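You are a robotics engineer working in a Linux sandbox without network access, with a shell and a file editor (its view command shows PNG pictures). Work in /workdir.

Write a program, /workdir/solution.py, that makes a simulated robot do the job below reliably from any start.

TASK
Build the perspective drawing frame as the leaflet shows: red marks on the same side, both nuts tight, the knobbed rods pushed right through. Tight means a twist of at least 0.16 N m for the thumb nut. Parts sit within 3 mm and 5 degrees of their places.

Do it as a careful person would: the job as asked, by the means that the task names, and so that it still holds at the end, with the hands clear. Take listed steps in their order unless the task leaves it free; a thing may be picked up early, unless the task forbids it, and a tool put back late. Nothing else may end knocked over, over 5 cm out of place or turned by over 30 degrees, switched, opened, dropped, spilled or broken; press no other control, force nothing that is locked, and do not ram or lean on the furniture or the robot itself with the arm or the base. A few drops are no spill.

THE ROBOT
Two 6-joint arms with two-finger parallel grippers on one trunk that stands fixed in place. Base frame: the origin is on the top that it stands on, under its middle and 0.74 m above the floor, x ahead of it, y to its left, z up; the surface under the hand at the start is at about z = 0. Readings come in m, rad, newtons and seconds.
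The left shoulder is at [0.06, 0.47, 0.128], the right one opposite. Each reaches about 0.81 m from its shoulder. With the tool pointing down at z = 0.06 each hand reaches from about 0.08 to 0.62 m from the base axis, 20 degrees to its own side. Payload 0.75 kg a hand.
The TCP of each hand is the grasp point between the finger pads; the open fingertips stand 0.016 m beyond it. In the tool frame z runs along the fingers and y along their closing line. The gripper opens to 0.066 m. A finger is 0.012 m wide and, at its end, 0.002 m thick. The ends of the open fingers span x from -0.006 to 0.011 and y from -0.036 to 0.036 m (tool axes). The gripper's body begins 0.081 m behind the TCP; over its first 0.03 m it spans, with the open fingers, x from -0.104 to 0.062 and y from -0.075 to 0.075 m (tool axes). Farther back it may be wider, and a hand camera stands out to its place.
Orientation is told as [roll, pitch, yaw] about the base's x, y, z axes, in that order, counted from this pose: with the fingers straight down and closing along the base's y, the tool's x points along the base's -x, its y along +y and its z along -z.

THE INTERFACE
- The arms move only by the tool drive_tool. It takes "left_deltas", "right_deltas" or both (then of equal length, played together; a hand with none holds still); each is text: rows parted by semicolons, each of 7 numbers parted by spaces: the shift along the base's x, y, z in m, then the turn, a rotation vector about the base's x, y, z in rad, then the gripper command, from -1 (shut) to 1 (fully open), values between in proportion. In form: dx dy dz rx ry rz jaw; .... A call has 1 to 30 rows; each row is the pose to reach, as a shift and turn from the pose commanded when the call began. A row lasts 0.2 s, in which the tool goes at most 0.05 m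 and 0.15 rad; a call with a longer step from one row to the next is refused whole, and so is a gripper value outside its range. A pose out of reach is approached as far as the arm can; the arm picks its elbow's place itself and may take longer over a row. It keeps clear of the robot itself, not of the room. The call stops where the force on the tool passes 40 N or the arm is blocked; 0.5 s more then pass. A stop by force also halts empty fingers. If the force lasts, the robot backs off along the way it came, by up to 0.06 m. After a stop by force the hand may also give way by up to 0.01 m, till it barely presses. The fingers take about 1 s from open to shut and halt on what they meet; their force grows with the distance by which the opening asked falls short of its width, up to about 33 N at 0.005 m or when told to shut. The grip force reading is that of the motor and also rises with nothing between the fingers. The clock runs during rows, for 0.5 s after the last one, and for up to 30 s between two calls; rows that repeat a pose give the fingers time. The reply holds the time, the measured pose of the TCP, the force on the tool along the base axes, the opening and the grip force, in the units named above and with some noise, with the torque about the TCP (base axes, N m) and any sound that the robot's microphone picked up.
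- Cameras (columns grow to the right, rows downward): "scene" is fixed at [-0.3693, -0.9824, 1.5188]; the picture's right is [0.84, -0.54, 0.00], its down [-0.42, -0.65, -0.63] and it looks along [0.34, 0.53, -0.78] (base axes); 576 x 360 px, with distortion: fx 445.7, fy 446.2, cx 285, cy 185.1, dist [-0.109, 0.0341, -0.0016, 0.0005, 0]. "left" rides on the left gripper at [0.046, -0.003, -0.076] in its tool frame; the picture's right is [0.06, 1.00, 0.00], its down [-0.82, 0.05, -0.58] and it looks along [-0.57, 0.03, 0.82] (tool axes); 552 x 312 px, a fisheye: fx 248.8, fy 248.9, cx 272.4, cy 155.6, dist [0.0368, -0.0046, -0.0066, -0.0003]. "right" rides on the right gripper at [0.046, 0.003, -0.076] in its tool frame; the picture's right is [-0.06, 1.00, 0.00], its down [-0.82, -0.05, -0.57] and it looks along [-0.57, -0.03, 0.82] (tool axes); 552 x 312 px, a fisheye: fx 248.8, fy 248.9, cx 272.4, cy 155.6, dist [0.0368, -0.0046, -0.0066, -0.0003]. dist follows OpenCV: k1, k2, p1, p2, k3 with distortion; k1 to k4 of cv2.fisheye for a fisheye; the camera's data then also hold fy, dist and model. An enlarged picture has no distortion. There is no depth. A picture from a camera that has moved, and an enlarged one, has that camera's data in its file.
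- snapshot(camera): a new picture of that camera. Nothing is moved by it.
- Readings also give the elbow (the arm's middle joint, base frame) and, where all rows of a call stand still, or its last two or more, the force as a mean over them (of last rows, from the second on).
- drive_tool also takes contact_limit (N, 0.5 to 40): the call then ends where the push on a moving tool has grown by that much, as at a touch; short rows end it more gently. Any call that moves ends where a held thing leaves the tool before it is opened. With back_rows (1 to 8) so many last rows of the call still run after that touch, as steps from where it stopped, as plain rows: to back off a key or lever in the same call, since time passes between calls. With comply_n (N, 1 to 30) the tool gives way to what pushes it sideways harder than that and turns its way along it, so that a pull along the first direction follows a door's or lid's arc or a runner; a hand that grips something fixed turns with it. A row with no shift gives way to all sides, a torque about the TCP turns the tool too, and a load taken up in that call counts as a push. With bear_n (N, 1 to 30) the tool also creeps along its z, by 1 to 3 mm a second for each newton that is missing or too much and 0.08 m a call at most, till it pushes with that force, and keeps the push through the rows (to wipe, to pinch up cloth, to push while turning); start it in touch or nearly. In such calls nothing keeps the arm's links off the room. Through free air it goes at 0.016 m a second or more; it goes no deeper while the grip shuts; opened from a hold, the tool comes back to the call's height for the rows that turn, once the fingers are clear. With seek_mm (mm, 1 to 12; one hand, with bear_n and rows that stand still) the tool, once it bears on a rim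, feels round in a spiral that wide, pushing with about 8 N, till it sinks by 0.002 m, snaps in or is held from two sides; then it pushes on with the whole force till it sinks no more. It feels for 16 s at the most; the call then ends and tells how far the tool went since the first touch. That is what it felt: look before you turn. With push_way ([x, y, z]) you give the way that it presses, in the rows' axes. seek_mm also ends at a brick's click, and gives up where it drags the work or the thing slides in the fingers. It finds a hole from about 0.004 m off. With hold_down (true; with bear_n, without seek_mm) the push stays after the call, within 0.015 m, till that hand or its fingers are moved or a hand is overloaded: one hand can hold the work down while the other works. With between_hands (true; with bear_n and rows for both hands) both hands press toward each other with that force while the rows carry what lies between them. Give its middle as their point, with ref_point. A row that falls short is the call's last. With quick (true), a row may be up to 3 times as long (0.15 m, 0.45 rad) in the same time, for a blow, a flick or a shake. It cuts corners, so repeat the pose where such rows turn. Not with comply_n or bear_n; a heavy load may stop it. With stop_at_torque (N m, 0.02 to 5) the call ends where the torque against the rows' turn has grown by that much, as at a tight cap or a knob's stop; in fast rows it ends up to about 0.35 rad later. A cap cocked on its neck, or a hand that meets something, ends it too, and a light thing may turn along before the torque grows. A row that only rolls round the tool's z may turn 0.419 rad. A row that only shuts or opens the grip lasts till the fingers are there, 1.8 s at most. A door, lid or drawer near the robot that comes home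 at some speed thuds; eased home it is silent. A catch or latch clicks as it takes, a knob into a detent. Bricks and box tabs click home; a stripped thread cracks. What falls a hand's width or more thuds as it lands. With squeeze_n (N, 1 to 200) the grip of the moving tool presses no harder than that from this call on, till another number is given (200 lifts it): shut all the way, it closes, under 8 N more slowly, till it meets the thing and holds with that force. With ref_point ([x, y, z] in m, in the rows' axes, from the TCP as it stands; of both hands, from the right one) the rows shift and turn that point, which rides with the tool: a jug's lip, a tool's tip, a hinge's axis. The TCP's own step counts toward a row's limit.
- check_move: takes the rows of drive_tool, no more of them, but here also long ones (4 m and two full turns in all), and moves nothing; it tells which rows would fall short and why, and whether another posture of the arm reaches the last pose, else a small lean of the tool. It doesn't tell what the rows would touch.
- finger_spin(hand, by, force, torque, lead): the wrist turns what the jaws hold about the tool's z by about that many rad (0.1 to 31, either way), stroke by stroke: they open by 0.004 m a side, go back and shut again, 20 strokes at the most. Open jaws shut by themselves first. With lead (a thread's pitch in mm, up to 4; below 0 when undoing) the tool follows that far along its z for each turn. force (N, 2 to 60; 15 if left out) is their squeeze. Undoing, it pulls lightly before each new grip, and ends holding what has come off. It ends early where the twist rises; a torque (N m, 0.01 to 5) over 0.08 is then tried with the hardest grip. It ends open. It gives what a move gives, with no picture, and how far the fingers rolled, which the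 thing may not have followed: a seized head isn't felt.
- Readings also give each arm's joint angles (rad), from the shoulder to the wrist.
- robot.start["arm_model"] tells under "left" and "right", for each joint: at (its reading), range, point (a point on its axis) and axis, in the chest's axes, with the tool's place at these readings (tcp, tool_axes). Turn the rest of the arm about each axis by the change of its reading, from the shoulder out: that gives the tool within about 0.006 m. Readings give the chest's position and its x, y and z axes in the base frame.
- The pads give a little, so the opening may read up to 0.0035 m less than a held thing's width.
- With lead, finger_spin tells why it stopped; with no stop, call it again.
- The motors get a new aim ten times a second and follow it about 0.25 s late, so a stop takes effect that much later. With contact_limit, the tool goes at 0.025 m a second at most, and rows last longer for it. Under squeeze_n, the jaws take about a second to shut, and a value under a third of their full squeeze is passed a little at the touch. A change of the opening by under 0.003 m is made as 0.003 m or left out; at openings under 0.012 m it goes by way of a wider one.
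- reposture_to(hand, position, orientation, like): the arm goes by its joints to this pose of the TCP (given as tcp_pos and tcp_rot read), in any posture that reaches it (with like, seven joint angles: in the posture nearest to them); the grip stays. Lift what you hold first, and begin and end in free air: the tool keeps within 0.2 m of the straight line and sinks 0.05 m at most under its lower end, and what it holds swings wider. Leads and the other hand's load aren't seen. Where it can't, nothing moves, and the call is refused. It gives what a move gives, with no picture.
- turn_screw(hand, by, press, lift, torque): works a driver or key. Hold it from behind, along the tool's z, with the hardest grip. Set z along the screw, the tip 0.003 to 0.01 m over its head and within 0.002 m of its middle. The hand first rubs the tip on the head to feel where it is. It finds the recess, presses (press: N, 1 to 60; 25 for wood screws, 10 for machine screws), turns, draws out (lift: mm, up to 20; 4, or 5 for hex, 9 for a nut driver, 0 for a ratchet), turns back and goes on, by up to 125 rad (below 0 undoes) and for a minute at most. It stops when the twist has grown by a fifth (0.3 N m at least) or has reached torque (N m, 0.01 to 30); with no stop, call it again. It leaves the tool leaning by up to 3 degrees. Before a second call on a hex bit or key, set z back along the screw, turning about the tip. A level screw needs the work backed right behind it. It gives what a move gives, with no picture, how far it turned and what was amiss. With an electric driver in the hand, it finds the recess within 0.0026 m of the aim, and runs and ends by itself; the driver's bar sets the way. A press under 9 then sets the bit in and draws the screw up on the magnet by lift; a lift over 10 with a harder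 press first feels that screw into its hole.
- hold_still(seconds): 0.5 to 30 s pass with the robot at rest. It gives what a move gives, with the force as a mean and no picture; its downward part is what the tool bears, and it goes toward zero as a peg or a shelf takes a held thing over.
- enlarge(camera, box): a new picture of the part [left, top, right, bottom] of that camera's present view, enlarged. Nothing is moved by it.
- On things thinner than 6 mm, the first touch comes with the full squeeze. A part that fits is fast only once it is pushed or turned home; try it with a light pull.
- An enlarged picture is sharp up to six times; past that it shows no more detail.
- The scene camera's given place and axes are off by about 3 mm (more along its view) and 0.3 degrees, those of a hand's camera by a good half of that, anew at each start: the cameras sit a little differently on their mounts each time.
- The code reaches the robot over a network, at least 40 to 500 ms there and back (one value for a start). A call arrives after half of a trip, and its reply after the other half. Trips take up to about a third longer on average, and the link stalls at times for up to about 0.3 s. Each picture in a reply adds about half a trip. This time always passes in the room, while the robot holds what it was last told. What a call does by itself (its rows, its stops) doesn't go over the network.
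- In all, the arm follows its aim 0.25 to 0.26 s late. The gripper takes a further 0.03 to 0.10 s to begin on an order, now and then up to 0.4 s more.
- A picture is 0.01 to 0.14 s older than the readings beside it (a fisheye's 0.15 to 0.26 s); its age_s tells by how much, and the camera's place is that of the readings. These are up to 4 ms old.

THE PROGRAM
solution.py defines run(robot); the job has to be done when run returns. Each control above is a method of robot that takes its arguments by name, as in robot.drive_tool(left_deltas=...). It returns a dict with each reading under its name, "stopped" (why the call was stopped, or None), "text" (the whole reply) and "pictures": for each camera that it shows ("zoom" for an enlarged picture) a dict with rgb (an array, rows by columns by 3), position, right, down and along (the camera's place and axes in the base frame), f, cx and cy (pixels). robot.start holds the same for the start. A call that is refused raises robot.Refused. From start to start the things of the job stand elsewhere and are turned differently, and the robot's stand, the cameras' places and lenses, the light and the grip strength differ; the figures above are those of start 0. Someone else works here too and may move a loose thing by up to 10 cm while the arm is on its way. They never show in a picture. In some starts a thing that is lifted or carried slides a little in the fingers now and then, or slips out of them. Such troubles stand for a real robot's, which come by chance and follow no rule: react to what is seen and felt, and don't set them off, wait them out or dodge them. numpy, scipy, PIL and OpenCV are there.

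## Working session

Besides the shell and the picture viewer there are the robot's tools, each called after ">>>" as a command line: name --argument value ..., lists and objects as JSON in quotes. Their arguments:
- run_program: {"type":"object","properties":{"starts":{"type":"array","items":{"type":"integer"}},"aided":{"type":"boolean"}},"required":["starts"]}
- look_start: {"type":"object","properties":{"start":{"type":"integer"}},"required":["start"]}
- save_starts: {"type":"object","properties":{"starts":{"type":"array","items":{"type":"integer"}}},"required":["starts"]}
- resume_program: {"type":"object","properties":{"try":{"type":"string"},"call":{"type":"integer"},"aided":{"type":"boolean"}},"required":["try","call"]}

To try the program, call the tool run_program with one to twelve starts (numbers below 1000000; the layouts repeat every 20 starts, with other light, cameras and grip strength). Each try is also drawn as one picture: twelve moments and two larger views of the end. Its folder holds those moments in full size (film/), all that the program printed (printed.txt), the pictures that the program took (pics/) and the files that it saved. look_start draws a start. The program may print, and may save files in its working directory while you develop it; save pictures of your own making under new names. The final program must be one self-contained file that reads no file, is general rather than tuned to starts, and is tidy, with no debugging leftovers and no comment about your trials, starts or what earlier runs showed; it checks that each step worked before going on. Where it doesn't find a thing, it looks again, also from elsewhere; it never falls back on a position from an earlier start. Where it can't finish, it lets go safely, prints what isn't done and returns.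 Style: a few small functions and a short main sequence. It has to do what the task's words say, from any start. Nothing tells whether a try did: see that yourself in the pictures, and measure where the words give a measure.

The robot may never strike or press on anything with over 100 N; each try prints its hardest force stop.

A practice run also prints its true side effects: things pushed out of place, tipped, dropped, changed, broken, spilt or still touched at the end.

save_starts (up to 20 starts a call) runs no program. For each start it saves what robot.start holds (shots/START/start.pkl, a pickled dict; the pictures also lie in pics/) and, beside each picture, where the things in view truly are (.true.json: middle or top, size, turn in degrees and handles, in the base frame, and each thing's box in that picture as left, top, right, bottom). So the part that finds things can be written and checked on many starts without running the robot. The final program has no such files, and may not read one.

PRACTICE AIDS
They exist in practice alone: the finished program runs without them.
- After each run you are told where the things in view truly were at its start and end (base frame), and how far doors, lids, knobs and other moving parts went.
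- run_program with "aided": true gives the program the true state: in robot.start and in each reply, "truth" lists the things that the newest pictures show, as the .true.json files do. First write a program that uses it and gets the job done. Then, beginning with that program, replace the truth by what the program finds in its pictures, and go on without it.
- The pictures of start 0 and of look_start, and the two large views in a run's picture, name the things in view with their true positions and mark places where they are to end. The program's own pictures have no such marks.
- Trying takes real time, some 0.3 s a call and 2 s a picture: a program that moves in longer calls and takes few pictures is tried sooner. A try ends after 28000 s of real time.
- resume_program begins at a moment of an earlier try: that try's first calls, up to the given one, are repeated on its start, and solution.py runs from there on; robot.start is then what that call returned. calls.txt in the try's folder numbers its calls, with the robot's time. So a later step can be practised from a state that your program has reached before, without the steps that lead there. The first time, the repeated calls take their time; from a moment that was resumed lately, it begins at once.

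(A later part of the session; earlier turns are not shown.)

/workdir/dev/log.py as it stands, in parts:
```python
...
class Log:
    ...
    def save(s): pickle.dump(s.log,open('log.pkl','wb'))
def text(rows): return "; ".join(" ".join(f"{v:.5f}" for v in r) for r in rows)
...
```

>>> run_program --starts '[454,455,456,457,458,459,460,461,462,463]'

```text
start 454: the program ran to its end; ended at 1376 s after 655 calls; force stops 0; side effects: none; picture: runs/054_start454/film.png
truly, at the start (base frame, m): weighted base board middle [0.189, 0.087, 0.019], turned -94.0 degrees; drilled upright middle [0.47, 0.31, 0.09], turned -96.0 degrees; drilled upright middle [0.462, 0.246, 0.09], turned -96.0 degrees; plain grid rod middle [0.398, 0.321, 0.085], turned -96.0 degrees; plain grid rod middle [0.393, 0.277, 0.085], turned -96.0 degrees; plain grid rod middle [0.388, 0.232, 0.085], turned -96.0 degrees; sight post middle [0.42, 0.384, 0.031], turned -177.0 degrees; peep sight middle [0.385, 0.184, 0.043], turned -96.0 degrees; knobbed grid rod middle [0.369, -0.232, 0.02], turned 166.0 degrees; knobbed grid rod middle [0.418, -0.244, 0.02], turned 166.0 degrees; head rail middle [0.228, -0.236, 0.008], turned 116.0 degrees; thumb nut middle [0.469, 0.046, 0.009], turned -76.0 degrees; thumb nut middle [0.517, -0.167, 0.009], turned 119.0 degrees; notched rest middle [0.394, -0.235, 0.012], turned -104.0 degrees; drilled stand middle [0.427, 0.245, 0.015], turned -96.0 degrees; leaflet middle [0.618, 0.11, 0.133], turned -92.0 degrees
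truly, at the end (base frame, m): weighted base board middle [0.215, 0.019, 0.019], turned -88.0 degrees; drilled upright middle [0.284, -0.069, 0.097], turned -90.0 degrees; drilled upright middle [0.277, 0.112, 0.097], turned -90.0 degrees; plain grid rod middle [0.292, -0.018, 0.092], turned -118.0 degrees; plain grid rod middle [0.29, 0.022, 0.092], turned -114.0 degrees; plain grid rod middle [0.289, 0.062, 0.092], turned 40.0 degrees; sight post middle [0.14, 0.017, 0.042], turned 92.0 degrees; peep sight middle [0.14, 0.017, 0.085], turned -88.0 degrees; knobbed grid rod middle [0.281, 0.017, 0.116], turned -178.0 degrees; knobbed grid rod middle [0.28, 0.016, 0.076], turned -178.0 degrees; head rail middle [0.284, 0.022, 0.165], turned -87.0 degrees; notched rest middle [0.393, -0.235, 0.012], turned -104.0 degrees; drilled stand middle [0.426, 0.245, 0.015], turned -97.0 degrees
A thumb nut is tightened with about 0.24 N m.
A thumb nut is tightened with about 0.27 N m.
The frame is built, and its parts are seen to be in their places.

start 455: the program ran to its end; ended at 1534 s after 745 calls; force stops 0; side effects: none; picture: runs/054_start455/film.png
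truly, at the start (base frame, m): weighted base board middle [0.205, 0.03, 0.019], turned -90.0 degrees; drilled upright middle [0.318, 0.339, 0.09], turned -127.0 degrees; drilled upright middle [0.279, 0.287, 0.09], turned -127.0 degrees; plain grid rod middle [0.263, 0.385, 0.085], turned -127.0 degrees; plain grid rod middle [0.236, 0.349, 0.085], turned -127.0 degrees; plain grid rod middle [0.208, 0.313, 0.085], turned -127.0 degrees; sight post middle [0.349, 0.417, 0.008], turned -29.0 degrees; peep sight middle [0.181, 0.273, 0.043], turned -127.0 degrees; knobbed grid rod middle [0.18, -0.216, 0.02], turned 157.0 degrees; knobbed grid rod middle [0.227, -0.235, 0.02], turned 157.0 degrees; head rail middle [0.036, -0.248, 0.008], turned 61.0 degrees; thumb nut middle [0.343, 0.005, 0.009], turned 93.0 degrees; thumb nut middle [0.342, -0.225, 0.009], turned 147.0 degrees; leaflet middle [0.489, 0.044, 0.133], turned -90.0 degrees; drilled stand middle [0.248, 0.304, 0.015], turned -127.0 degrees; notched rest middle [0.205, -0.223, 0.012], turned -112.0 degrees
truly, at the end (base frame, m): weighted base board middle [0.205, 0.03, 0.019], turned -90.0 degrees; drilled upright middle [0.27, -0.061, 0.097], turned -91.0 degrees; drilled upright middle [0.27, 0.121, 0.097], turned -92.0 degrees; plain grid rod middle [0.28, 0.03, 0.092], turned -92.0 degrees; plain grid rod middle [0.28, -0.01, 0.092], turned -94.0 degrees; plain grid rod middle [0.28, 0.07, 0.092], turned 0.0 degrees; sight post middle [0.13, 0.03, 0.042], turned 90.0 degrees; peep sight middle [0.129, 0.029, 0.085], turned 90.0 degrees; knobbed grid rod middle [0.27, 0.025, 0.116], turned -180.0 degrees; knobbed grid rod middle [0.27, 0.025, 0.076], turned -180.0 degrees; head rail middle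 [0.274, 0.03, 0.165], turned -90.0 degrees; thumb nut middle [0.27, 0.121, 0.181], turned 14.0 degrees; thumb nut middle [0.27, -0.061, 0.181], turned -174.0 degrees; drilled stand middle [0.247, 0.307, 0.015], turned -128.0 degrees; notched rest middle [0.204, -0.223, 0.012], turned -112.0 degrees
A thumb nut is tightened with about 0.24 N m.
A thumb nut is tightened with about 0.24 N m.
The frame is built, and its parts are seen to be in their places.

start 456: the program ran to its end; ended at 1970 s after 859 calls; force stops 2, the hardest at 40 N; side effects: none; picture: runs/054_start456/film.png
truly, at the start (base frame, m): weighted base board middle [0.171, 0.011, 0.019], turned 92.0 degrees; drilled upright middle [0.417, 0.386, 0.09], turned -119.0 degrees; drilled upright middle [0.386, 0.329, 0.09], turned -119.0 degrees; plain grid rod middle [0.356, 0.423, 0.085], turned -119.0 degrees; plain grid rod middle [0.334, 0.384, 0.085], turned -119.0 degrees; plain grid rod middle [0.312, 0.344, 0.085], turned -119.0 degrees; sight post middle [0.197, 0.223, 0.031], turned 33.0 degrees; peep sight middle [0.291, 0.301, 0.043], turned -119.0 degrees; knobbed grid rod middle [0.3, -0.251, 0.02], turned 177.0 degrees; knobbed grid rod middle [0.35, -0.253, 0.02], turned 177.0 degrees; head rail middle [0.067, -0.259, 0.008], turned -98.0 degrees; thumb nut middle [0.328, -0.053, 0.009], turned 129.0 degrees; thumb nut middle [0.494, -0.196, 0.009], turned -100.0 degrees; notched rest middle [0.325, -0.249, 0.012], turned -93.0 degrees; drilled stand middle [0.353, 0.341, 0.015], turned -119.0 degrees; leaflet middle [0.58, 0.065, 0.133], turned -86.0 degrees
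truly, at the end (base frame, m): weighted base board middle [0.205, 0.045, 0.019], turned -79.0 degrees; drilled upright middle [0.286, -0.032, 0.097], turned -80.0 degrees; drilled upright middle [0.252, 0.146, 0.097], turned -81.0 degrees; plain grid rod middle [0.286, 0.019, 0.092], turned -108.0 degrees; plain grid rod middle [0.279, 0.058, 0.092], turned -80.0 degrees; plain grid rod middle [0.271, 0.098, 0.092], turned -76.0 degrees; sight post middle [0.131, 0.031, 0.042], turned -80.0 degrees; peep sight middle [0.131, 0.031, 0.085], turned -80.0 degrees; knobbed grid rod middle [0.27, 0.052, 0.116], turned -171.0 degrees; knobbed grid rod middle [0.27, 0.051, 0.076], turned -171.0 degrees; head rail middle [0.273, 0.057, 0.165], turned -79.0 degrees; thumb nut middle [0.252, 0.146, 0.182], turned -91.0 degrees; thumb nut middle [0.286, -0.032, 0.181], turned -66.0 degrees; drilled stand middle [0.352, 0.341, 0.015], turned -119.0 degrees; notched rest middle [0.324, -0.249, 0.012], turned -93.0 degrees
A thumb nut is tightened with about 0.23 N m.
A thumb nut is tightened with about 0.23 N m.
The frame is built, and its parts are seen to be in their places.

start 457: the program ran to its end; ended at 1708 s after 736 calls; force stops 0; side effects: none; picture: runs/054_start457/film.png
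truly, at the start (base frame, m): weighted base board middle [0.357, -0.127, 0.019], turned -82.0 degrees; drilled upright middle [0.417, 0.246, 0.09], turned -88.0 degrees; drilled upright middle [0.419, 0.181, 0.09], turned -88.0 degrees; plain grid rod middle [0.344, 0.247, 0.085], turned -88.0 degrees; plain grid rod middle [0.346, 0.202, 0.085], turned -88.0 degrees; plain grid rod middle [0.347, 0.157, 0.085], turned -88.0 degrees; sight post middle [0.238, 0.137, 0.031], turned 110.0 degrees; peep sight middle [0.351, 0.109, 0.043], turned -88.0 degrees; knobbed grid rod middle [0.302, -0.395, 0.02], turned 167.0 degrees; knobbed grid rod middle [0.351, -0.406, 0.02], turned 167.0 degrees; head rail middle [0.12, -0.185, 0.008], turned 135.0 degrees; thumb nut middle [0.579, -0.403, 0.009], turned 21.0 degrees; thumb nut middle [0.506, -0.466, 0.009], turned 51.0 degrees; notched rest middle [0.327, -0.398, 0.012], turned -102.0 degrees; leaflet middle [0.615, -0.082, 0.133], turned -83.0 degrees
truly, at the end (base frame, m): weighted base board middle [0.199, -0.019, 0.019], turned -81.0 degrees; drilled upright middle [0.277, -0.099, 0.097], turned -83.0 degrees; drilled upright middle [0.249, 0.081, 0.097], turned -84.0 degrees; plain grid rod middle [0.278, -0.047, 0.092], turned -85.0 degrees; plain grid rod middle [0.273, -0.007, 0.092], turned -77.0 degrees; plain grid rod middle [0.267, 0.032, 0.092], turned -81.0 degrees; sight post middle [0.124, -0.031, 0.042], turned -81.0 degrees; peep sight middle [0.124, -0.031, 0.085], turned -81.0 degrees; knobbed grid rod middle [0.264, -0.015, 0.116], turned -171.0 degrees; knobbed grid rod middle [0.264, -0.014, 0.076], turned -171.0 degrees; head rail middle [0.266, -0.009, 0.165], turned -81.0 degrees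; thumb nut middle [0.277, -0.099, 0.181], turned -140.0 degrees; thumb nut middle [0.249, 0.081, 0.181], turned -129.0 degrees; notched rest middle [0.327, -0.398, 0.012], turned -102.0 degrees; drilled stand middle [0.382, 0.176, 0.015], turned -88.0 degrees
A thumb nut is tightened with about 0.25 N m.
A thumb nut is tightened with about 0.24 N m.
The frame is built, and its parts are seen to be in their places.

start 458: the program ran to its end; ended at 1442 s after 650 calls; force stops 0; side effects: none; picture: runs/054_start458/film.png
truly, at the start (base frame, m): weighted base board middle [0.287, 0.029, 0.019], turned 103.0 degrees; drilled upright middle [0.407, 0.396, 0.09], turned -93.0 degrees; drilled upright middle [0.404, 0.331, 0.09], turned -93.0 degrees; plain grid rod middle [0.335, 0.402, 0.085], turned -93.0 degrees; plain grid rod middle [0.333, 0.357, 0.085], turned -93.0 degrees; plain grid rod middle [0.331, 0.312, 0.085], turned -93.0 degrees; sight post middle [0.511, -0.02, 0.031], turned 89.0 degrees; peep sight middle [0.331, 0.264, 0.043], turned -93.0 degrees; knobbed grid rod middle [0.344, -0.255, 0.02], turned -179.0 degrees; knobbed grid rod middle [0.394, -0.254, 0.02], turned -179.0 degrees; head rail middle [0.194, -0.277, 0.008], turned -121.0 degrees; thumb nut middle [0.459, -0.235, 0.009], turned 69.0 degrees; thumb nut middle [0.515, -0.261, 0.009], turned -139.0 degrees; notched rest middle [0.369, -0.252, 0.012], turned -88.0 degrees; drilled stand middle [0.369, 0.327, 0.015], turned -93.0 degrees; leaflet middle [0.652, 0.067, 0.133], turned -90.0 degrees
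truly, at the end (base frame, m): weighted base board middle [0.216, 0.018, 0.019], turned -93.0 degrees; drilled upright middle [0.276, -0.076, 0.097], turned -96.0 degrees; drilled upright middle [0.286, 0.106, 0.097], turned -96.0 degrees; plain grid rod middle [0.291, 0.014, 0.092], turned 22.0 degrees; plain grid rod middle [0.289, -0.026, 0.092], turned -96.0 degrees; plain grid rod middle [0.293, 0.054, 0.092], turned 18.0 degrees; sight post middle [0.141, 0.023, 0.042], turned 87.0 degrees; peep sight middle [0.14, 0.023, 0.085], turned -93.0 degrees; knobbed grid rod middle [0.281, 0.009, 0.076], turned 177.0 degrees; knobbed grid rod middle [0.281, 0.009, 0.116], turned 177.0 degrees; head rail middle [0.285, 0.014, 0.165], turned -93.0 degrees; thumb nut middle [0.276, -0.076, 0.181], turned 95.0 degrees; thumb nut middle [0.286, 0.106, 0.181], turned -60.0 degrees; drilled stand middle [0.368, 0.327, 0.015], turned -93.0 degrees; notched rest middle [0.369, -0.252, 0.012], turned -89.0 degrees
A thumb nut is tightened with about 0.23 N m.
A thumb nut is tightened with about 0.23 N m.
The frame is built, and its parts are seen to be in their places.

start 459: the program ran to its end; ended at 1544 s after 735 calls; force stops 0; side effects: none; picture: runs/054_start459/film.png
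truly, at the start (base frame, m): weighted base board middle [0.384, -0.003, 0.019], turned -173.0 degrees; drilled upright middle [0.411, 0.327, 0.09], turned -85.0 degrees; drilled upright middle [0.416, 0.262, 0.09], turned -85.0 degrees; plain grid rod middle [0.339, 0.324, 0.085], turned -85.0 degrees; plain grid rod middle [0.342, 0.279, 0.085], turned -85.0 degrees; plain grid rod middle [0.346, 0.234, 0.085], turned -85.0 degrees; sight post middle [0.36, 0.414, 0.011], turned 66.0 degrees; peep sight middle [0.352, 0.187, 0.043], turned -85.0 degrees; knobbed grid rod middle [0.414, -0.329, 0.02], turned -178.0 degrees; knobbed grid rod middle [0.464, -0.326, 0.02], turned -178.0 degrees; head rail middle [0.285, -0.263, 0.008], turned 76.0 degrees; thumb nut middle [0.49, -0.154, 0.009], turned -156.0 degrees; thumb nut middle [0.521, -0.327, 0.009], turned -156.0 degrees; drilled stand middle [0.381, 0.254, 0.015], turned -85.0 degrees; notched rest middle [0.439, -0.324, 0.012], turned -87.0 degrees; leaflet middle [0.645, -0.018, 0.133], turned -91.0 degrees
truly, at the end (base frame, m): weighted base board middle [0.217, 0.002, 0.019], turned -93.0 degrees; drilled upright middle [0.277, -0.092, 0.097], turned -94.0 degrees; drilled upright middle [0.287, 0.089, 0.097], turned -96.0 degrees; plain grid rod middle [0.289, -0.042, 0.092], turned -94.0 degrees; plain grid rod middle [0.292, -0.002, 0.092], turned 138.0 degrees; plain grid rod middle [0.294, 0.038, 0.092], turned -94.0 degrees; sight post middle [0.142, 0.007, 0.042], turned -93.0 degrees; peep sight middle [0.141, 0.007, 0.085], turned -92.0 degrees; knobbed grid rod middle [0.282, -0.006, 0.076], turned 177.0 degrees; knobbed grid rod middle [0.281, -0.006, 0.116], turned 177.0 degrees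; head rail middle [0.286, -0.002, 0.165], turned -93.0 degrees; thumb nut middle [0.287, 0.089, 0.182], turned 16.0 degrees; thumb nut middle [0.277, -0.092, 0.182], turned -88.0 degrees; drilled stand middle [0.38, 0.255, 0.015], turned -85.0 degrees; notched rest middle [0.439, -0.324, 0.012], turned -87.0 degrees
A thumb nut is tightened with about 0.24 N m.
A thumb nut is tightened with about 0.24 N m.
The frame is built, and its parts are seen to be in their places.

start 460: the program ran to its end; ended at 1712 s after 715 calls; force stops 0; side effects: none; picture: runs/054_start460/film.png
truly, at the start (base frame, m): weighted base board middle [0.271, -0.028, 0.019], turned 1.0 degrees; drilled upright middle [0.37, 0.285, 0.09], turned -91.0 degrees; drilled upright middle [0.369, 0.22, 0.09], turned -91.0 degrees; plain grid rod middle [0.298, 0.289, 0.085], turned -91.0 degrees; plain grid rod middle [0.297, 0.244, 0.085], turned -91.0 degrees; plain grid rod middle [0.296, 0.199, 0.085], turned -91.0 degrees; sight post middle [0.213, 0.323, 0.031], turned -69.0 degrees; peep sight middle [0.297, 0.151, 0.043], turned -91.0 degrees; knobbed grid rod middle [0.34, -0.387, 0.02], turned 170.0 degrees; knobbed grid rod middle [0.389, -0.395, 0.02], turned 170.0 degrees; head rail middle [0.145, -0.246, 0.008], turned 132.0 degrees; thumb nut middle [0.443, -0.135, 0.009], turned 166.0 degrees; thumb nut middle [0.472, -0.278, 0.009], turned -139.0 degrees; drilled stand middle [0.334, 0.215, 0.015], turned -91.0 degrees; leaflet middle [0.622, -0.15, 0.133], turned -95.0 degrees; notched rest middle [0.365, -0.388, 0.012], turned -99.0 degrees
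truly, at the end (base frame, m): weighted base board middle [0.223, -0.028, 0.019], turned -102.0 degrees; drilled upright middle [0.268, -0.13, 0.097], turned -102.0 degrees; drilled upright middle [0.306, 0.047, 0.097], turned -103.0 degrees; plain grid rod middle [0.288, -0.083, 0.092], turned -79.0 degrees; plain grid rod middle [0.297, -0.044, 0.092], turned 6.0 degrees; plain grid rod middle [0.305, -0.005, 0.092], turned -53.0 degrees; sight post middle [0.15, -0.012, 0.042], turned -102.0 degrees; peep sight middle [0.15, -0.012, 0.085], turned -102.0 degrees; knobbed grid rod middle [0.286, -0.046, 0.076], turned 167.0 degrees; knobbed grid rod middle [0.286, -0.047, 0.116], turned 168.0 degrees; head rail middle [0.291, -0.043, 0.165], turned -102.0 degrees; thumb nut middle [0.306, 0.047, 0.182], turned 64.0 degrees; thumb nut middle [0.268, -0.13, 0.181], turned -44.0 degrees; notched rest middle [0.363, -0.387, 0.012], turned -99.0 degrees; drilled stand middle [0.333, 0.216, 0.015], turned -92.0 degrees
A thumb nut is tightened with about 0.23 N m.
A thumb nut is tightened with about 0.24 N m.
The frame is built, and its parts are seen to be in their places.

start 461: the program ran to its end; ended at 1481 s after 760 calls; force stops 0; side effects: none; picture: runs/054_start461/film.png
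truly, at the start (base frame, m): weighted base board middle [0.309, 0.025, 0.019], turned -92.0 degrees; drilled upright middle [0.291, 0.362, 0.09], turned -106.0 degrees; drilled upright middle [0.273, 0.299, 0.09], turned -106.0 degrees; plain grid rod middle [0.222, 0.384, 0.085], turned -106.0 degrees; plain grid rod middle [0.21, 0.341, 0.085], turned -106.0 degrees; plain grid rod middle [0.198, 0.297, 0.085], turned -106.0 degrees; sight post middle [0.371, 0.189, 0.031], turned 121.0 degrees; peep sight middle [0.187, 0.25, 0.043], turned -106.0 degrees; knobbed grid rod middle [0.221, -0.251, 0.02], turned 164.0 degrees; knobbed grid rod middle [0.269, -0.264, 0.02], turned 164.0 degrees; head rail middle [0.132, -0.128, 0.008], turned -95.0 degrees; thumb nut middle [0.346, -0.181, 0.009], turned 34.0 degrees; thumb nut middle [0.368, -0.232, 0.009], turned -156.0 degrees; notched rest middle [0.246, -0.254, 0.012], turned -106.0 degrees; drilled stand middle [0.238, 0.304, 0.015], turned -106.0 degrees; leaflet middle [0.583, 0.017, 0.133], turned -90.0 degrees
truly, at the end (base frame, m): weighted base board middle [0.218, 0.027, 0.019], turned -90.0 degrees; drilled upright middle [0.283, -0.063, 0.097], turned -92.0 degrees; drilled upright middle [0.283, 0.119, 0.097], turned -93.0 degrees; plain grid rod middle [0.293, -0.013, 0.092], turned -92.0 degrees; plain grid rod middle [0.293, 0.067, 0.092], turned -88.0 degrees; plain grid rod middle [0.293, 0.027, 0.092], turned -87.0 degrees; sight post middle [0.143, 0.028, 0.042], turned 90.0 degrees; peep sight middle [0.142, 0.028, 0.085], turned 91.0 degrees; knobbed grid rod middle [0.283, 0.022, 0.116], turned 180.0 degrees; knobbed grid rod middle [0.283, 0.022, 0.076], turned 180.0 degrees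; head rail middle [0.287, 0.027, 0.165], turned -89.0 degrees; thumb nut middle [0.283, -0.063, 0.181], turned -130.0 degrees; thumb nut middle [0.283, 0.119, 0.181], turned -33.0 degrees; drilled stand middle [0.238, 0.304, 0.015], turned -106.0 degrees; notched rest middle [0.244, -0.254, 0.012], turned -106.0 degrees
A thumb nut is tightened with about 0.24 N m.
A thumb nut is tightened with about 0.23 N m.
The frame is built, and its parts are seen to be in their places.

start 462: the program ran to its end; ended at 1346 s after 639 calls; force stops 0; side effects: none; picture: runs/054_start462/film.png
truly, at the start (base frame, m): weighted base board middle [0.334, -0.016, 0.019], turned -81.0 degrees; drilled upright middle [0.275, 0.359, 0.09], turned -57.0 degrees; drilled upright middle [0.31, 0.305, 0.09], turned -57.0 degrees; plain grid rod middle [0.213, 0.322, 0.085], turned -57.0 degrees; plain grid rod middle [0.237, 0.285, 0.085], turned -57.0 degrees; plain grid rod middle [0.262, 0.247, 0.085], turned -57.0 degrees; sight post middle [0.508, 0.033, 0.031], turned 1.0 degrees; peep sight middle [0.29, 0.208, 0.043], turned -57.0 degrees; knobbed grid rod middle [0.334, -0.307, 0.02], turned -171.0 degrees; knobbed grid rod middle [0.384, -0.299, 0.02], turned -171.0 degrees; head rail middle [0.118, -0.235, 0.008], turned 95.0 degrees; thumb nut middle [0.468, -0.188, 0.009], turned 154.0 degrees; thumb nut middle [0.505, -0.277, 0.009], turned 102.0 degrees; notched rest middle [0.359, -0.3, 0.012], turned -81.0 degrees; drilled stand middle [0.284, 0.282, 0.015], turned -57.0 degrees; leaflet middle [0.643, -0.002, 0.133], turned -91.0 degrees
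truly, at the end (base frame, m): weighted base board middle [0.215, 0.008, 0.019], turned -101.0 degrees; drilled upright middle [0.262, -0.093, 0.097], turned -102.0 degrees; drilled upright middle [0.296, 0.085, 0.097], turned -103.0 degrees; plain grid rod middle [0.289, -0.006, 0.092], turned -104.0 degrees; plain grid rod middle [0.296, 0.033, 0.092], turned -101.0 degrees; plain grid rod middle [0.281, -0.045, 0.092], turned -102.0 degrees; sight post middle [0.141, 0.022, 0.042], turned -101.0 degrees; peep sight middle [0.141, 0.022, 0.085], turned -102.0 degrees; knobbed grid rod middle [0.278, -0.009, 0.076], turned 169.0 degrees; knobbed grid rod middle [0.278, -0.009, 0.116], turned 169.0 degrees; head rail middle [0.282, -0.004, 0.165], turned -101.0 degrees; thumb nut middle [0.262, -0.093, 0.181], turned -175.0 degrees; thumb nut middle [0.296, 0.085, 0.182], turned 38.0 degrees; drilled stand middle [0.283, 0.282, 0.015], turned -57.0 degrees; notched rest middle [0.358, -0.3, 0.012], turned -81.0 degrees
A thumb nut is tightened with about 0.24 N m.
A thumb nut is tightened with about 0.24 N m.
The frame is built, and its parts are seen to be in their places.

start 463: the program ran to its end; ended at 1733 s after 843 calls; force stops 0; side effects: none; picture: runs/054_start463/film.png
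truly, at the start (base frame, m): weighted base board middle [0.384, 0.043, 0.019], turned 177.0 degrees; drilled upright middle [0.252, 0.345, 0.09], turned -90.0 degrees; drilled upright middle [0.252, 0.28, 0.09], turned -90.0 degrees; plain grid rod middle [0.18, 0.348, 0.085], turned -90.0 degrees; plain grid rod middle [0.18, 0.303, 0.085], turned -90.0 degrees; plain grid rod middle [0.18, 0.258, 0.085], turned -90.0 degrees; sight post middle [0.47, 0.186, 0.031], turned 11.0 degrees; peep sight middle [0.183, 0.21, 0.043], turned -90.0 degrees; knobbed grid rod middle [0.315, -0.229, 0.02], turned -177.0 degrees; knobbed grid rod middle [0.365, -0.225, 0.02], turned -177.0 degrees; head rail middle [0.178, -0.237, 0.008], turned -140.0 degrees; thumb nut middle [0.427, -0.106, 0.009], turned 26.0 degrees; thumb nut middle [0.542, -0.184, 0.009], turned -160.0 degrees; notched rest middle [0.339, -0.224, 0.012], turned -86.0 degrees; drilled stand middle [0.217, 0.275, 0.015], turned -90.0 degrees; leaflet middle [0.645, 0.146, 0.133], turned -91.0 degrees
truly, at the end (base frame, m): weighted base board middle [0.204, 0.024, 0.019], turned -100.0 degrees; drilled upright middle [0.253, -0.076, 0.097], turned -100.0 degrees; drilled upright middle [0.283, 0.103, 0.097], turned -102.0 degrees; plain grid rod middle [0.271, -0.028, 0.092], turned -34.0 degrees; plain grid rod middle [0.278, 0.012, 0.092], turned 34.0 degrees; plain grid rod middle [0.284, 0.051, 0.092], turned -101.0 degrees; sight post middle [0.13, 0.037, 0.042], turned -99.0 degrees; peep sight middle [0.13, 0.037, 0.085], turned -99.0 degrees; knobbed grid rod middle [0.267, 0.008, 0.076], turned 170.0 degrees; knobbed grid rod middle [0.267, 0.008, 0.116], turned 170.0 degrees; head rail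 middle [0.272, 0.012, 0.165], turned -99.0 degrees; thumb nut middle [0.253, -0.076, 0.181], turned 48.0 degrees; thumb nut middle [0.283, 0.103, 0.181], turned 129.0 degrees; drilled stand middle [0.216, 0.276, 0.015], turned -90.0 degrees; notched rest middle [0.338, -0.224, 0.012], turned -88.0 degrees
A thumb nut is tightened with about 0.25 N m.
A thumb nut is tightened with about 0.23 N m.
The frame is built, and its parts are seen to be in their places.
```

```bash
cd /workdir; cmp solution.py keep/solution_054.py && echo same; wc -l solution.py; ls runs | tail -12; ls runs/054_start456; grep -n -i -E "stop|thud|left the|slip|click|crack" runs/054_start*/calls.txt | cut -c1-220 | head -60
```

```text
same
2548 solution.py
053_start450
053_start452
054_start454
054_start455
054_start456
054_start457
054_start458
054_start459
054_start460
054_start461
054_start462
054_start463
calls.txt
film
film.png
pics
printed.txt
solution.py
```

```bash
cd /workdir; for d in runs/054_start*; do echo "== $d"; cat $d/printed.txt | cut -c1-200 | head -40; done
```

```text
== runs/054_start454
A thumb nut is tightened with about 0.24 N m.
A thumb nut is tightened with about 0.27 N m.
The frame is built, and its parts are seen to be in their places.
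== runs/054_start455
A thumb nut is tightened with about 0.24 N m.
A thumb nut is tightened with about 0.24 N m.
The frame is built, and its parts are seen to be in their places.
== runs/054_start456
A thumb nut is tightened with about 0.23 N m.
A thumb nut is tightened with about 0.23 N m.
The frame is built, and its parts are seen to be in their places.
== runs/054_start457
A thumb nut is tightened with about 0.25 N m.
A thumb nut is tightened with about 0.24 N m.
The frame is built, and its parts are seen to be in their places.
== runs/054_start458
A thumb nut is tightened with about 0.23 N m.
A thumb nut is tightened with about 0.23 N m.
The frame is built, and its parts are seen to be in their places.
== runs/054_start459
A thumb nut is tightened with about 0.24 N m.
A thumb nut is tightened with about 0.24 N m.
The frame is built, and its parts are seen to be in their places.
== runs/054_start460
A thumb nut is tightened with about 0.23 N m.
A thumb nut is tightened with about 0.24 N m.
The frame is built, and its parts are seen to be in their places.
== runs/054_start461
A thumb nut is tightened with about 0.24 N m.
A thumb nut is tightened with about 0.23 N m.
The frame is built, and its parts are seen to be in their places.
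== runs/054_start462
A thumb nut is tightened with about 0.24 N m.
A thumb nut is tightened with about 0.24 N m.
The frame is built, and its parts are seen to be in their places.
== runs/054_start463
A thumb nut is tightened with about 0.25 N m.
A thumb nut is tightened with about 0.23 N m.
The frame is built, and its parts are seen to be in their places.
```

View /workdir/runs/054_start454/film.png

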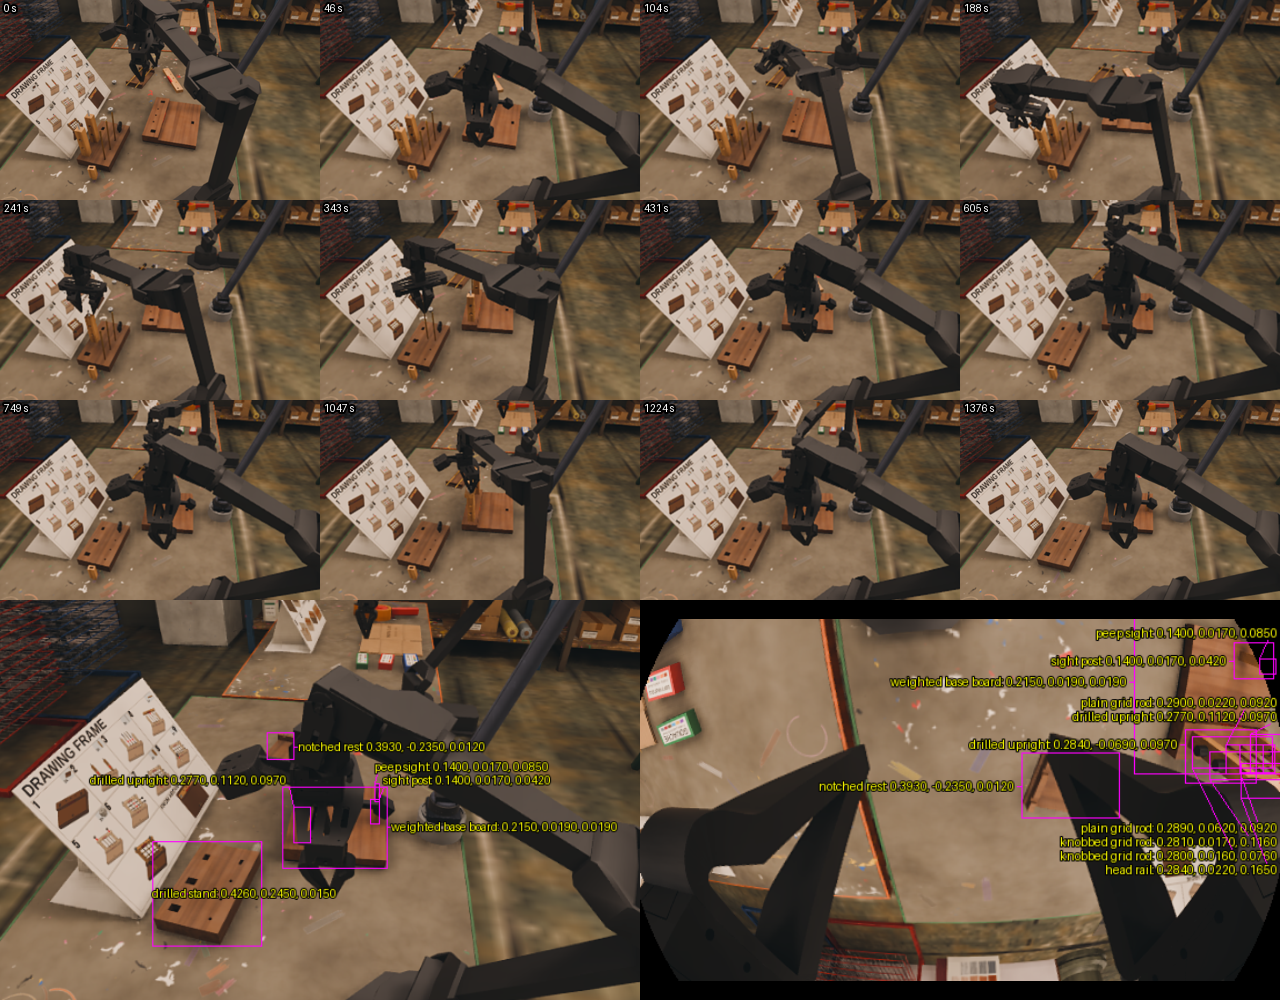

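```bash
cd /workdir; head -5 runs/054_start456/calls.txt | cut -c1-250; wc -l runs/054_start*/calls.txt; ls runs/054_start454/pics | tail -12; ls runs/054_start454/film; tail -12 runs/054_start454/calls.txt | cut -c1-200
```

```text
1 0.8 s reposture_to
2 1.8 s reposture_to
3 3.7 s drive_tool
4 5.7 s drive_tool
5 11.9 s drive_tool
   655 runs/054_start454/calls.txt
   745 runs/054_start455/calls.txt
   859 runs/054_start456/calls.txt
   736 runs/054_start457/calls.txt
   650 runs/054_start458/calls.txt
   735 runs/054_start459/calls.txt
   715 runs/054_start460/calls.txt
   760 runs/054_start461/calls.txt
   639 runs/054_start462/calls.txt
   843 runs/054_start463/calls.txt
  7337 total
689_zoom.json
689_zoom.png
692_zoom.json
692_zoom.png
696_zoom.json
696_zoom.png
698_zoom.json
698_zoom.png
701_zoom.json
701_zoom.png
705_zoom.json
705_zoom.png
00_0s.png
01_46s.png
02_104s.png
03_188s.png
04_241s.png
05_343s.png
06_431s.png
07_605s.png
08_749s.png
09_1047s.png
10_1224s.png
11_1376s.png
644 1335.2 s drive_tool
645 1337.6 s drive_tool
646 1337.7 s enlarge
647 1345.0 s drive_tool
648 1345.2 s enlarge
649 1353.5 s drive_tool
650 1355.7 s drive_tool
651 1355.9 s enlarge
652 1362.5 s drive_tool
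653 1368.8 s drive_tool
654 1368.9 s enlarge
655 1375.6 s drive_tool
```

```bash
cd /workdir; ls; ls src dev keep; grep -n "^def \|^class " solution.py | wc -l; tail -120 solution.py
```

```text
__pycache__
dev
keep
old
pics
runs
shots
solution.py
src
start0
v
dev:
b1.py
b2.py
b3.py
base.py
bo.sh
cover.py
d1.py
db.py
db1.py
db2.py
db3.py
db4.py
db5.py
db6.py
db7.py
db8.py
db9.py
dd.sh
dg.py
di.py
dj.py
dk.py
dl.py
dr.py
draw.py
e.py
explore.py
fa.py
fb.py
fb2.py
ff.py
fr.py
fr2.py
fr3.py
fr4.py
fr5.py
inject.py
j1.py
k1.py
k2.py
k3.py
lay.py
lf.py
lib0.py
log.py
ly.py
ly2.py
m1.py
m2.py
m3.py
m4.py
mk.sh
mock.py
mont.py
moves.py
mv.py
n1.py
nn.py
nt.py
nt2.py
nt3.py
nuts.py
nx.py
ov.sh
p1.py
par.sh
pb.py
ph.py
pl.py
pl2.py
pp.py
q0.py
q1.py
q2.py
q3.py
rec.py
rs.py
s1.py
sb.py
sb2.py
sb3.py
sheet.py
slips.py
sum.sh
sv.py
sy.sh
syn.py
t1.py
t2.py
tr.sh
trace.py
tru.py
tru2.py
tw.py
unused.py
util.py
v1.py
v2.py
views.py
x1.py
x2.py
x3.py
x4.py
x5.py
x6.py
x7.py
zone.py
zone2.py
zone3.py

keep:
solution_041.py
solution_045.py
solution_054.py
src_035
src_038
src_040
src_041
src_044
src_045_sweep
src_048
src_052
src_053
src_054

src:
a_geom.py
b_kin.py
c_shape.py
d_parts.py
e_vision.py
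f_arm.py
g_room.py
h_world.py
i_carry.py
j_board.py
k_build.py
l_check.py
m_main.py
152
ATTEMPTS = 6


def put_back(world, arm):
    """Return the held part to where it was taken from, or else leave it at some other place."""
    part = arm.held
    for parent, T in itertools.chain([part.origin], places(world, part)):
        goals = shift(Z * 0.004) @ (parent.world @ T if parent else T) @ part.kind.twins
        carry = held_plan(world, arm, goals, 0)
        if carry.arm:
            return leave_at(world, arm, parent, T @ part.kind.twins[carry.goal])
    raise Trouble(f"no place is found for the {part.name}")


def find_fallen(world, part, views, area):
    """Whether the pictures show a part that may lie or lean anyhow; it is then looked at from all round."""
    tops = [0, 37 * MM] + [173 * MM] * (part.name == "nut")
    rests = [shift(Z * top) @ rest for rest in part.kind.rests + LANDINGS.get(part.name, []) for top in tops]
    if not Search(world, part, views, area=area).finds(rests, LEANING):
        return False
    return Search(world, part, world.look_round(part.middle), area=part.surroundings(0.04)).finds(rests, LEANING)


def find_again(world, thing, views, area=TABLE):
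    """Whether the pictures show the thing, where it was or elsewhere."""
    search = Search(world, thing, views)
    if search.stays():
        return True
    if thing.built:
        return False
    return find_fallen(world, thing, views, area) if thing.kind.holds else search.finds(thing.kind.rests)


def look_again(world):
    """Look the table over anew, and search for what is no longer where it was."""
    doubted, views = [thing for thing in world.things if thing.parent is None or thing is world.in_work], []
    for stations in (SURVEY, SECOND_SURVEY):
        views += world.survey(stations)
        doubted = [thing for thing in doubted if not find_again(world, thing, views)]
        if all(thing.built or thing.name == "leaflet" for thing in doubted):
            return
    raise Trouble("lost: " + ", ".join(thing.name for thing in doubted))


def find_dropped(world, arm):
    """Whether a part that has left the fingers is found: at its destination, at its origin, or below the hand."""
    part, arm.held = arm.held, None
    below, area = part.middle * (1, 1, 0) + 20 * MM * Z, part.surroundings(0.13)
    part.parent, part.T = part.destination
    world.belief.reset(part, spread(2, 2))
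    arm.grip(arm.opening + GAPE)
    arm.rise(HIGH)
    views = world.look_round(below)
    if Search(world, part, views).stays():
        return True
    part.parent, part.T = part.origin
    return find_again(world, part, views, area)


def recover(world, keep):
    """Get ready for a new attempt, with the part still in the hand if it is to be kept."""
    for arm in world.arms:
        if arm.holding and keep:
            return
        if arm.holding:
            put_back(world, arm)
        elif arm.held and find_dropped(world, arm):
            return
        arm.rise(HIGH)
    look_again(world)


def persist(world, action, *args):
    """Do an action, with a few new attempts if it fails."""
    for attempt in range(ATTEMPTS):
        try:
            if attempt:
                recover(world, keep=action is install and attempt % 2 == 1)
            return action(world, *args)
        except Trouble:
            if attempt == ATTEMPTS - 1:
                raise


def withdraw(world):
    """Leave the hands empty and clear of the work."""
    for arm in world.arms:
        try:
            if arm.holding:
                put_back(world, arm)
            arm.jaw = OPEN
            world.park(arm)
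        except Trouble as trouble:
            print("The hand is not clear:", trouble)


def bring_board(world):
    """Push the board to where both hands reach all of it."""
    for _ in range(24):
        if not persist(world, move_board):
            break


def build(world):
    for step in steps(world):
        persist(world, install, *step)


def run(robot):
    world = World(robot)
    try:
        find_all(world)
        bring_board(world)
        build(world)
        persist(world, true_up)
        print("The frame is built, and its parts are seen to be in their places.")
    except (Trouble, robot.Refused) as trouble:
        loose = ", ".join(thing.name for thing in world.things if thing.kind.holds and not thing.built)
        print(f"The frame is not finished: {trouble}." + f" Not built in: {loose}." * bool(loose))
    withdraw(world)
```

```bash
cd /workdir; cat > /tmp/last.py <<'EOF'
import sys, glob, os
from PIL import Image, ImageDraw
def sheet(dirs, n, out, w=400):
    rows=[]
    for d in dirs:
        ps=sorted(glob.glob(d+'/pics/*_zoom.png'), key=lambda p:int(os.path.basename(p).split('_')[0]))[-n:]
        ims=[Image.open(p).convert('RGB') for p in ps]
        ims=[i.resize((w,int(i.height*w/i.width))) for i in ims]
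        for i,p in zip(ims,ps): ImageDraw.Draw(i).text((3,3), d[-3:]+' '+os.path.basename(p), fill='yellow')
        rows.append(ims)
    H=sum(max(i.height for i in r) for r in rows)
    S=Image.new('RGB',(w*n,H)); y=0
    for r in rows:
        for k,i in enumerate(r): S.paste(i,(k*w,y))
        y+=max(i.height for i in r)
    S.save(out); print(S.size)
ds=sorted(glob.glob('runs/054_start*'))
sheet(ds[:5],4,'v/final_a.png'); sheet(ds[5:],4,'v/final_b.png')
EOF
python3 /tmp/last.py
```

```text
(1600, 2000)
(1600, 2000)
```

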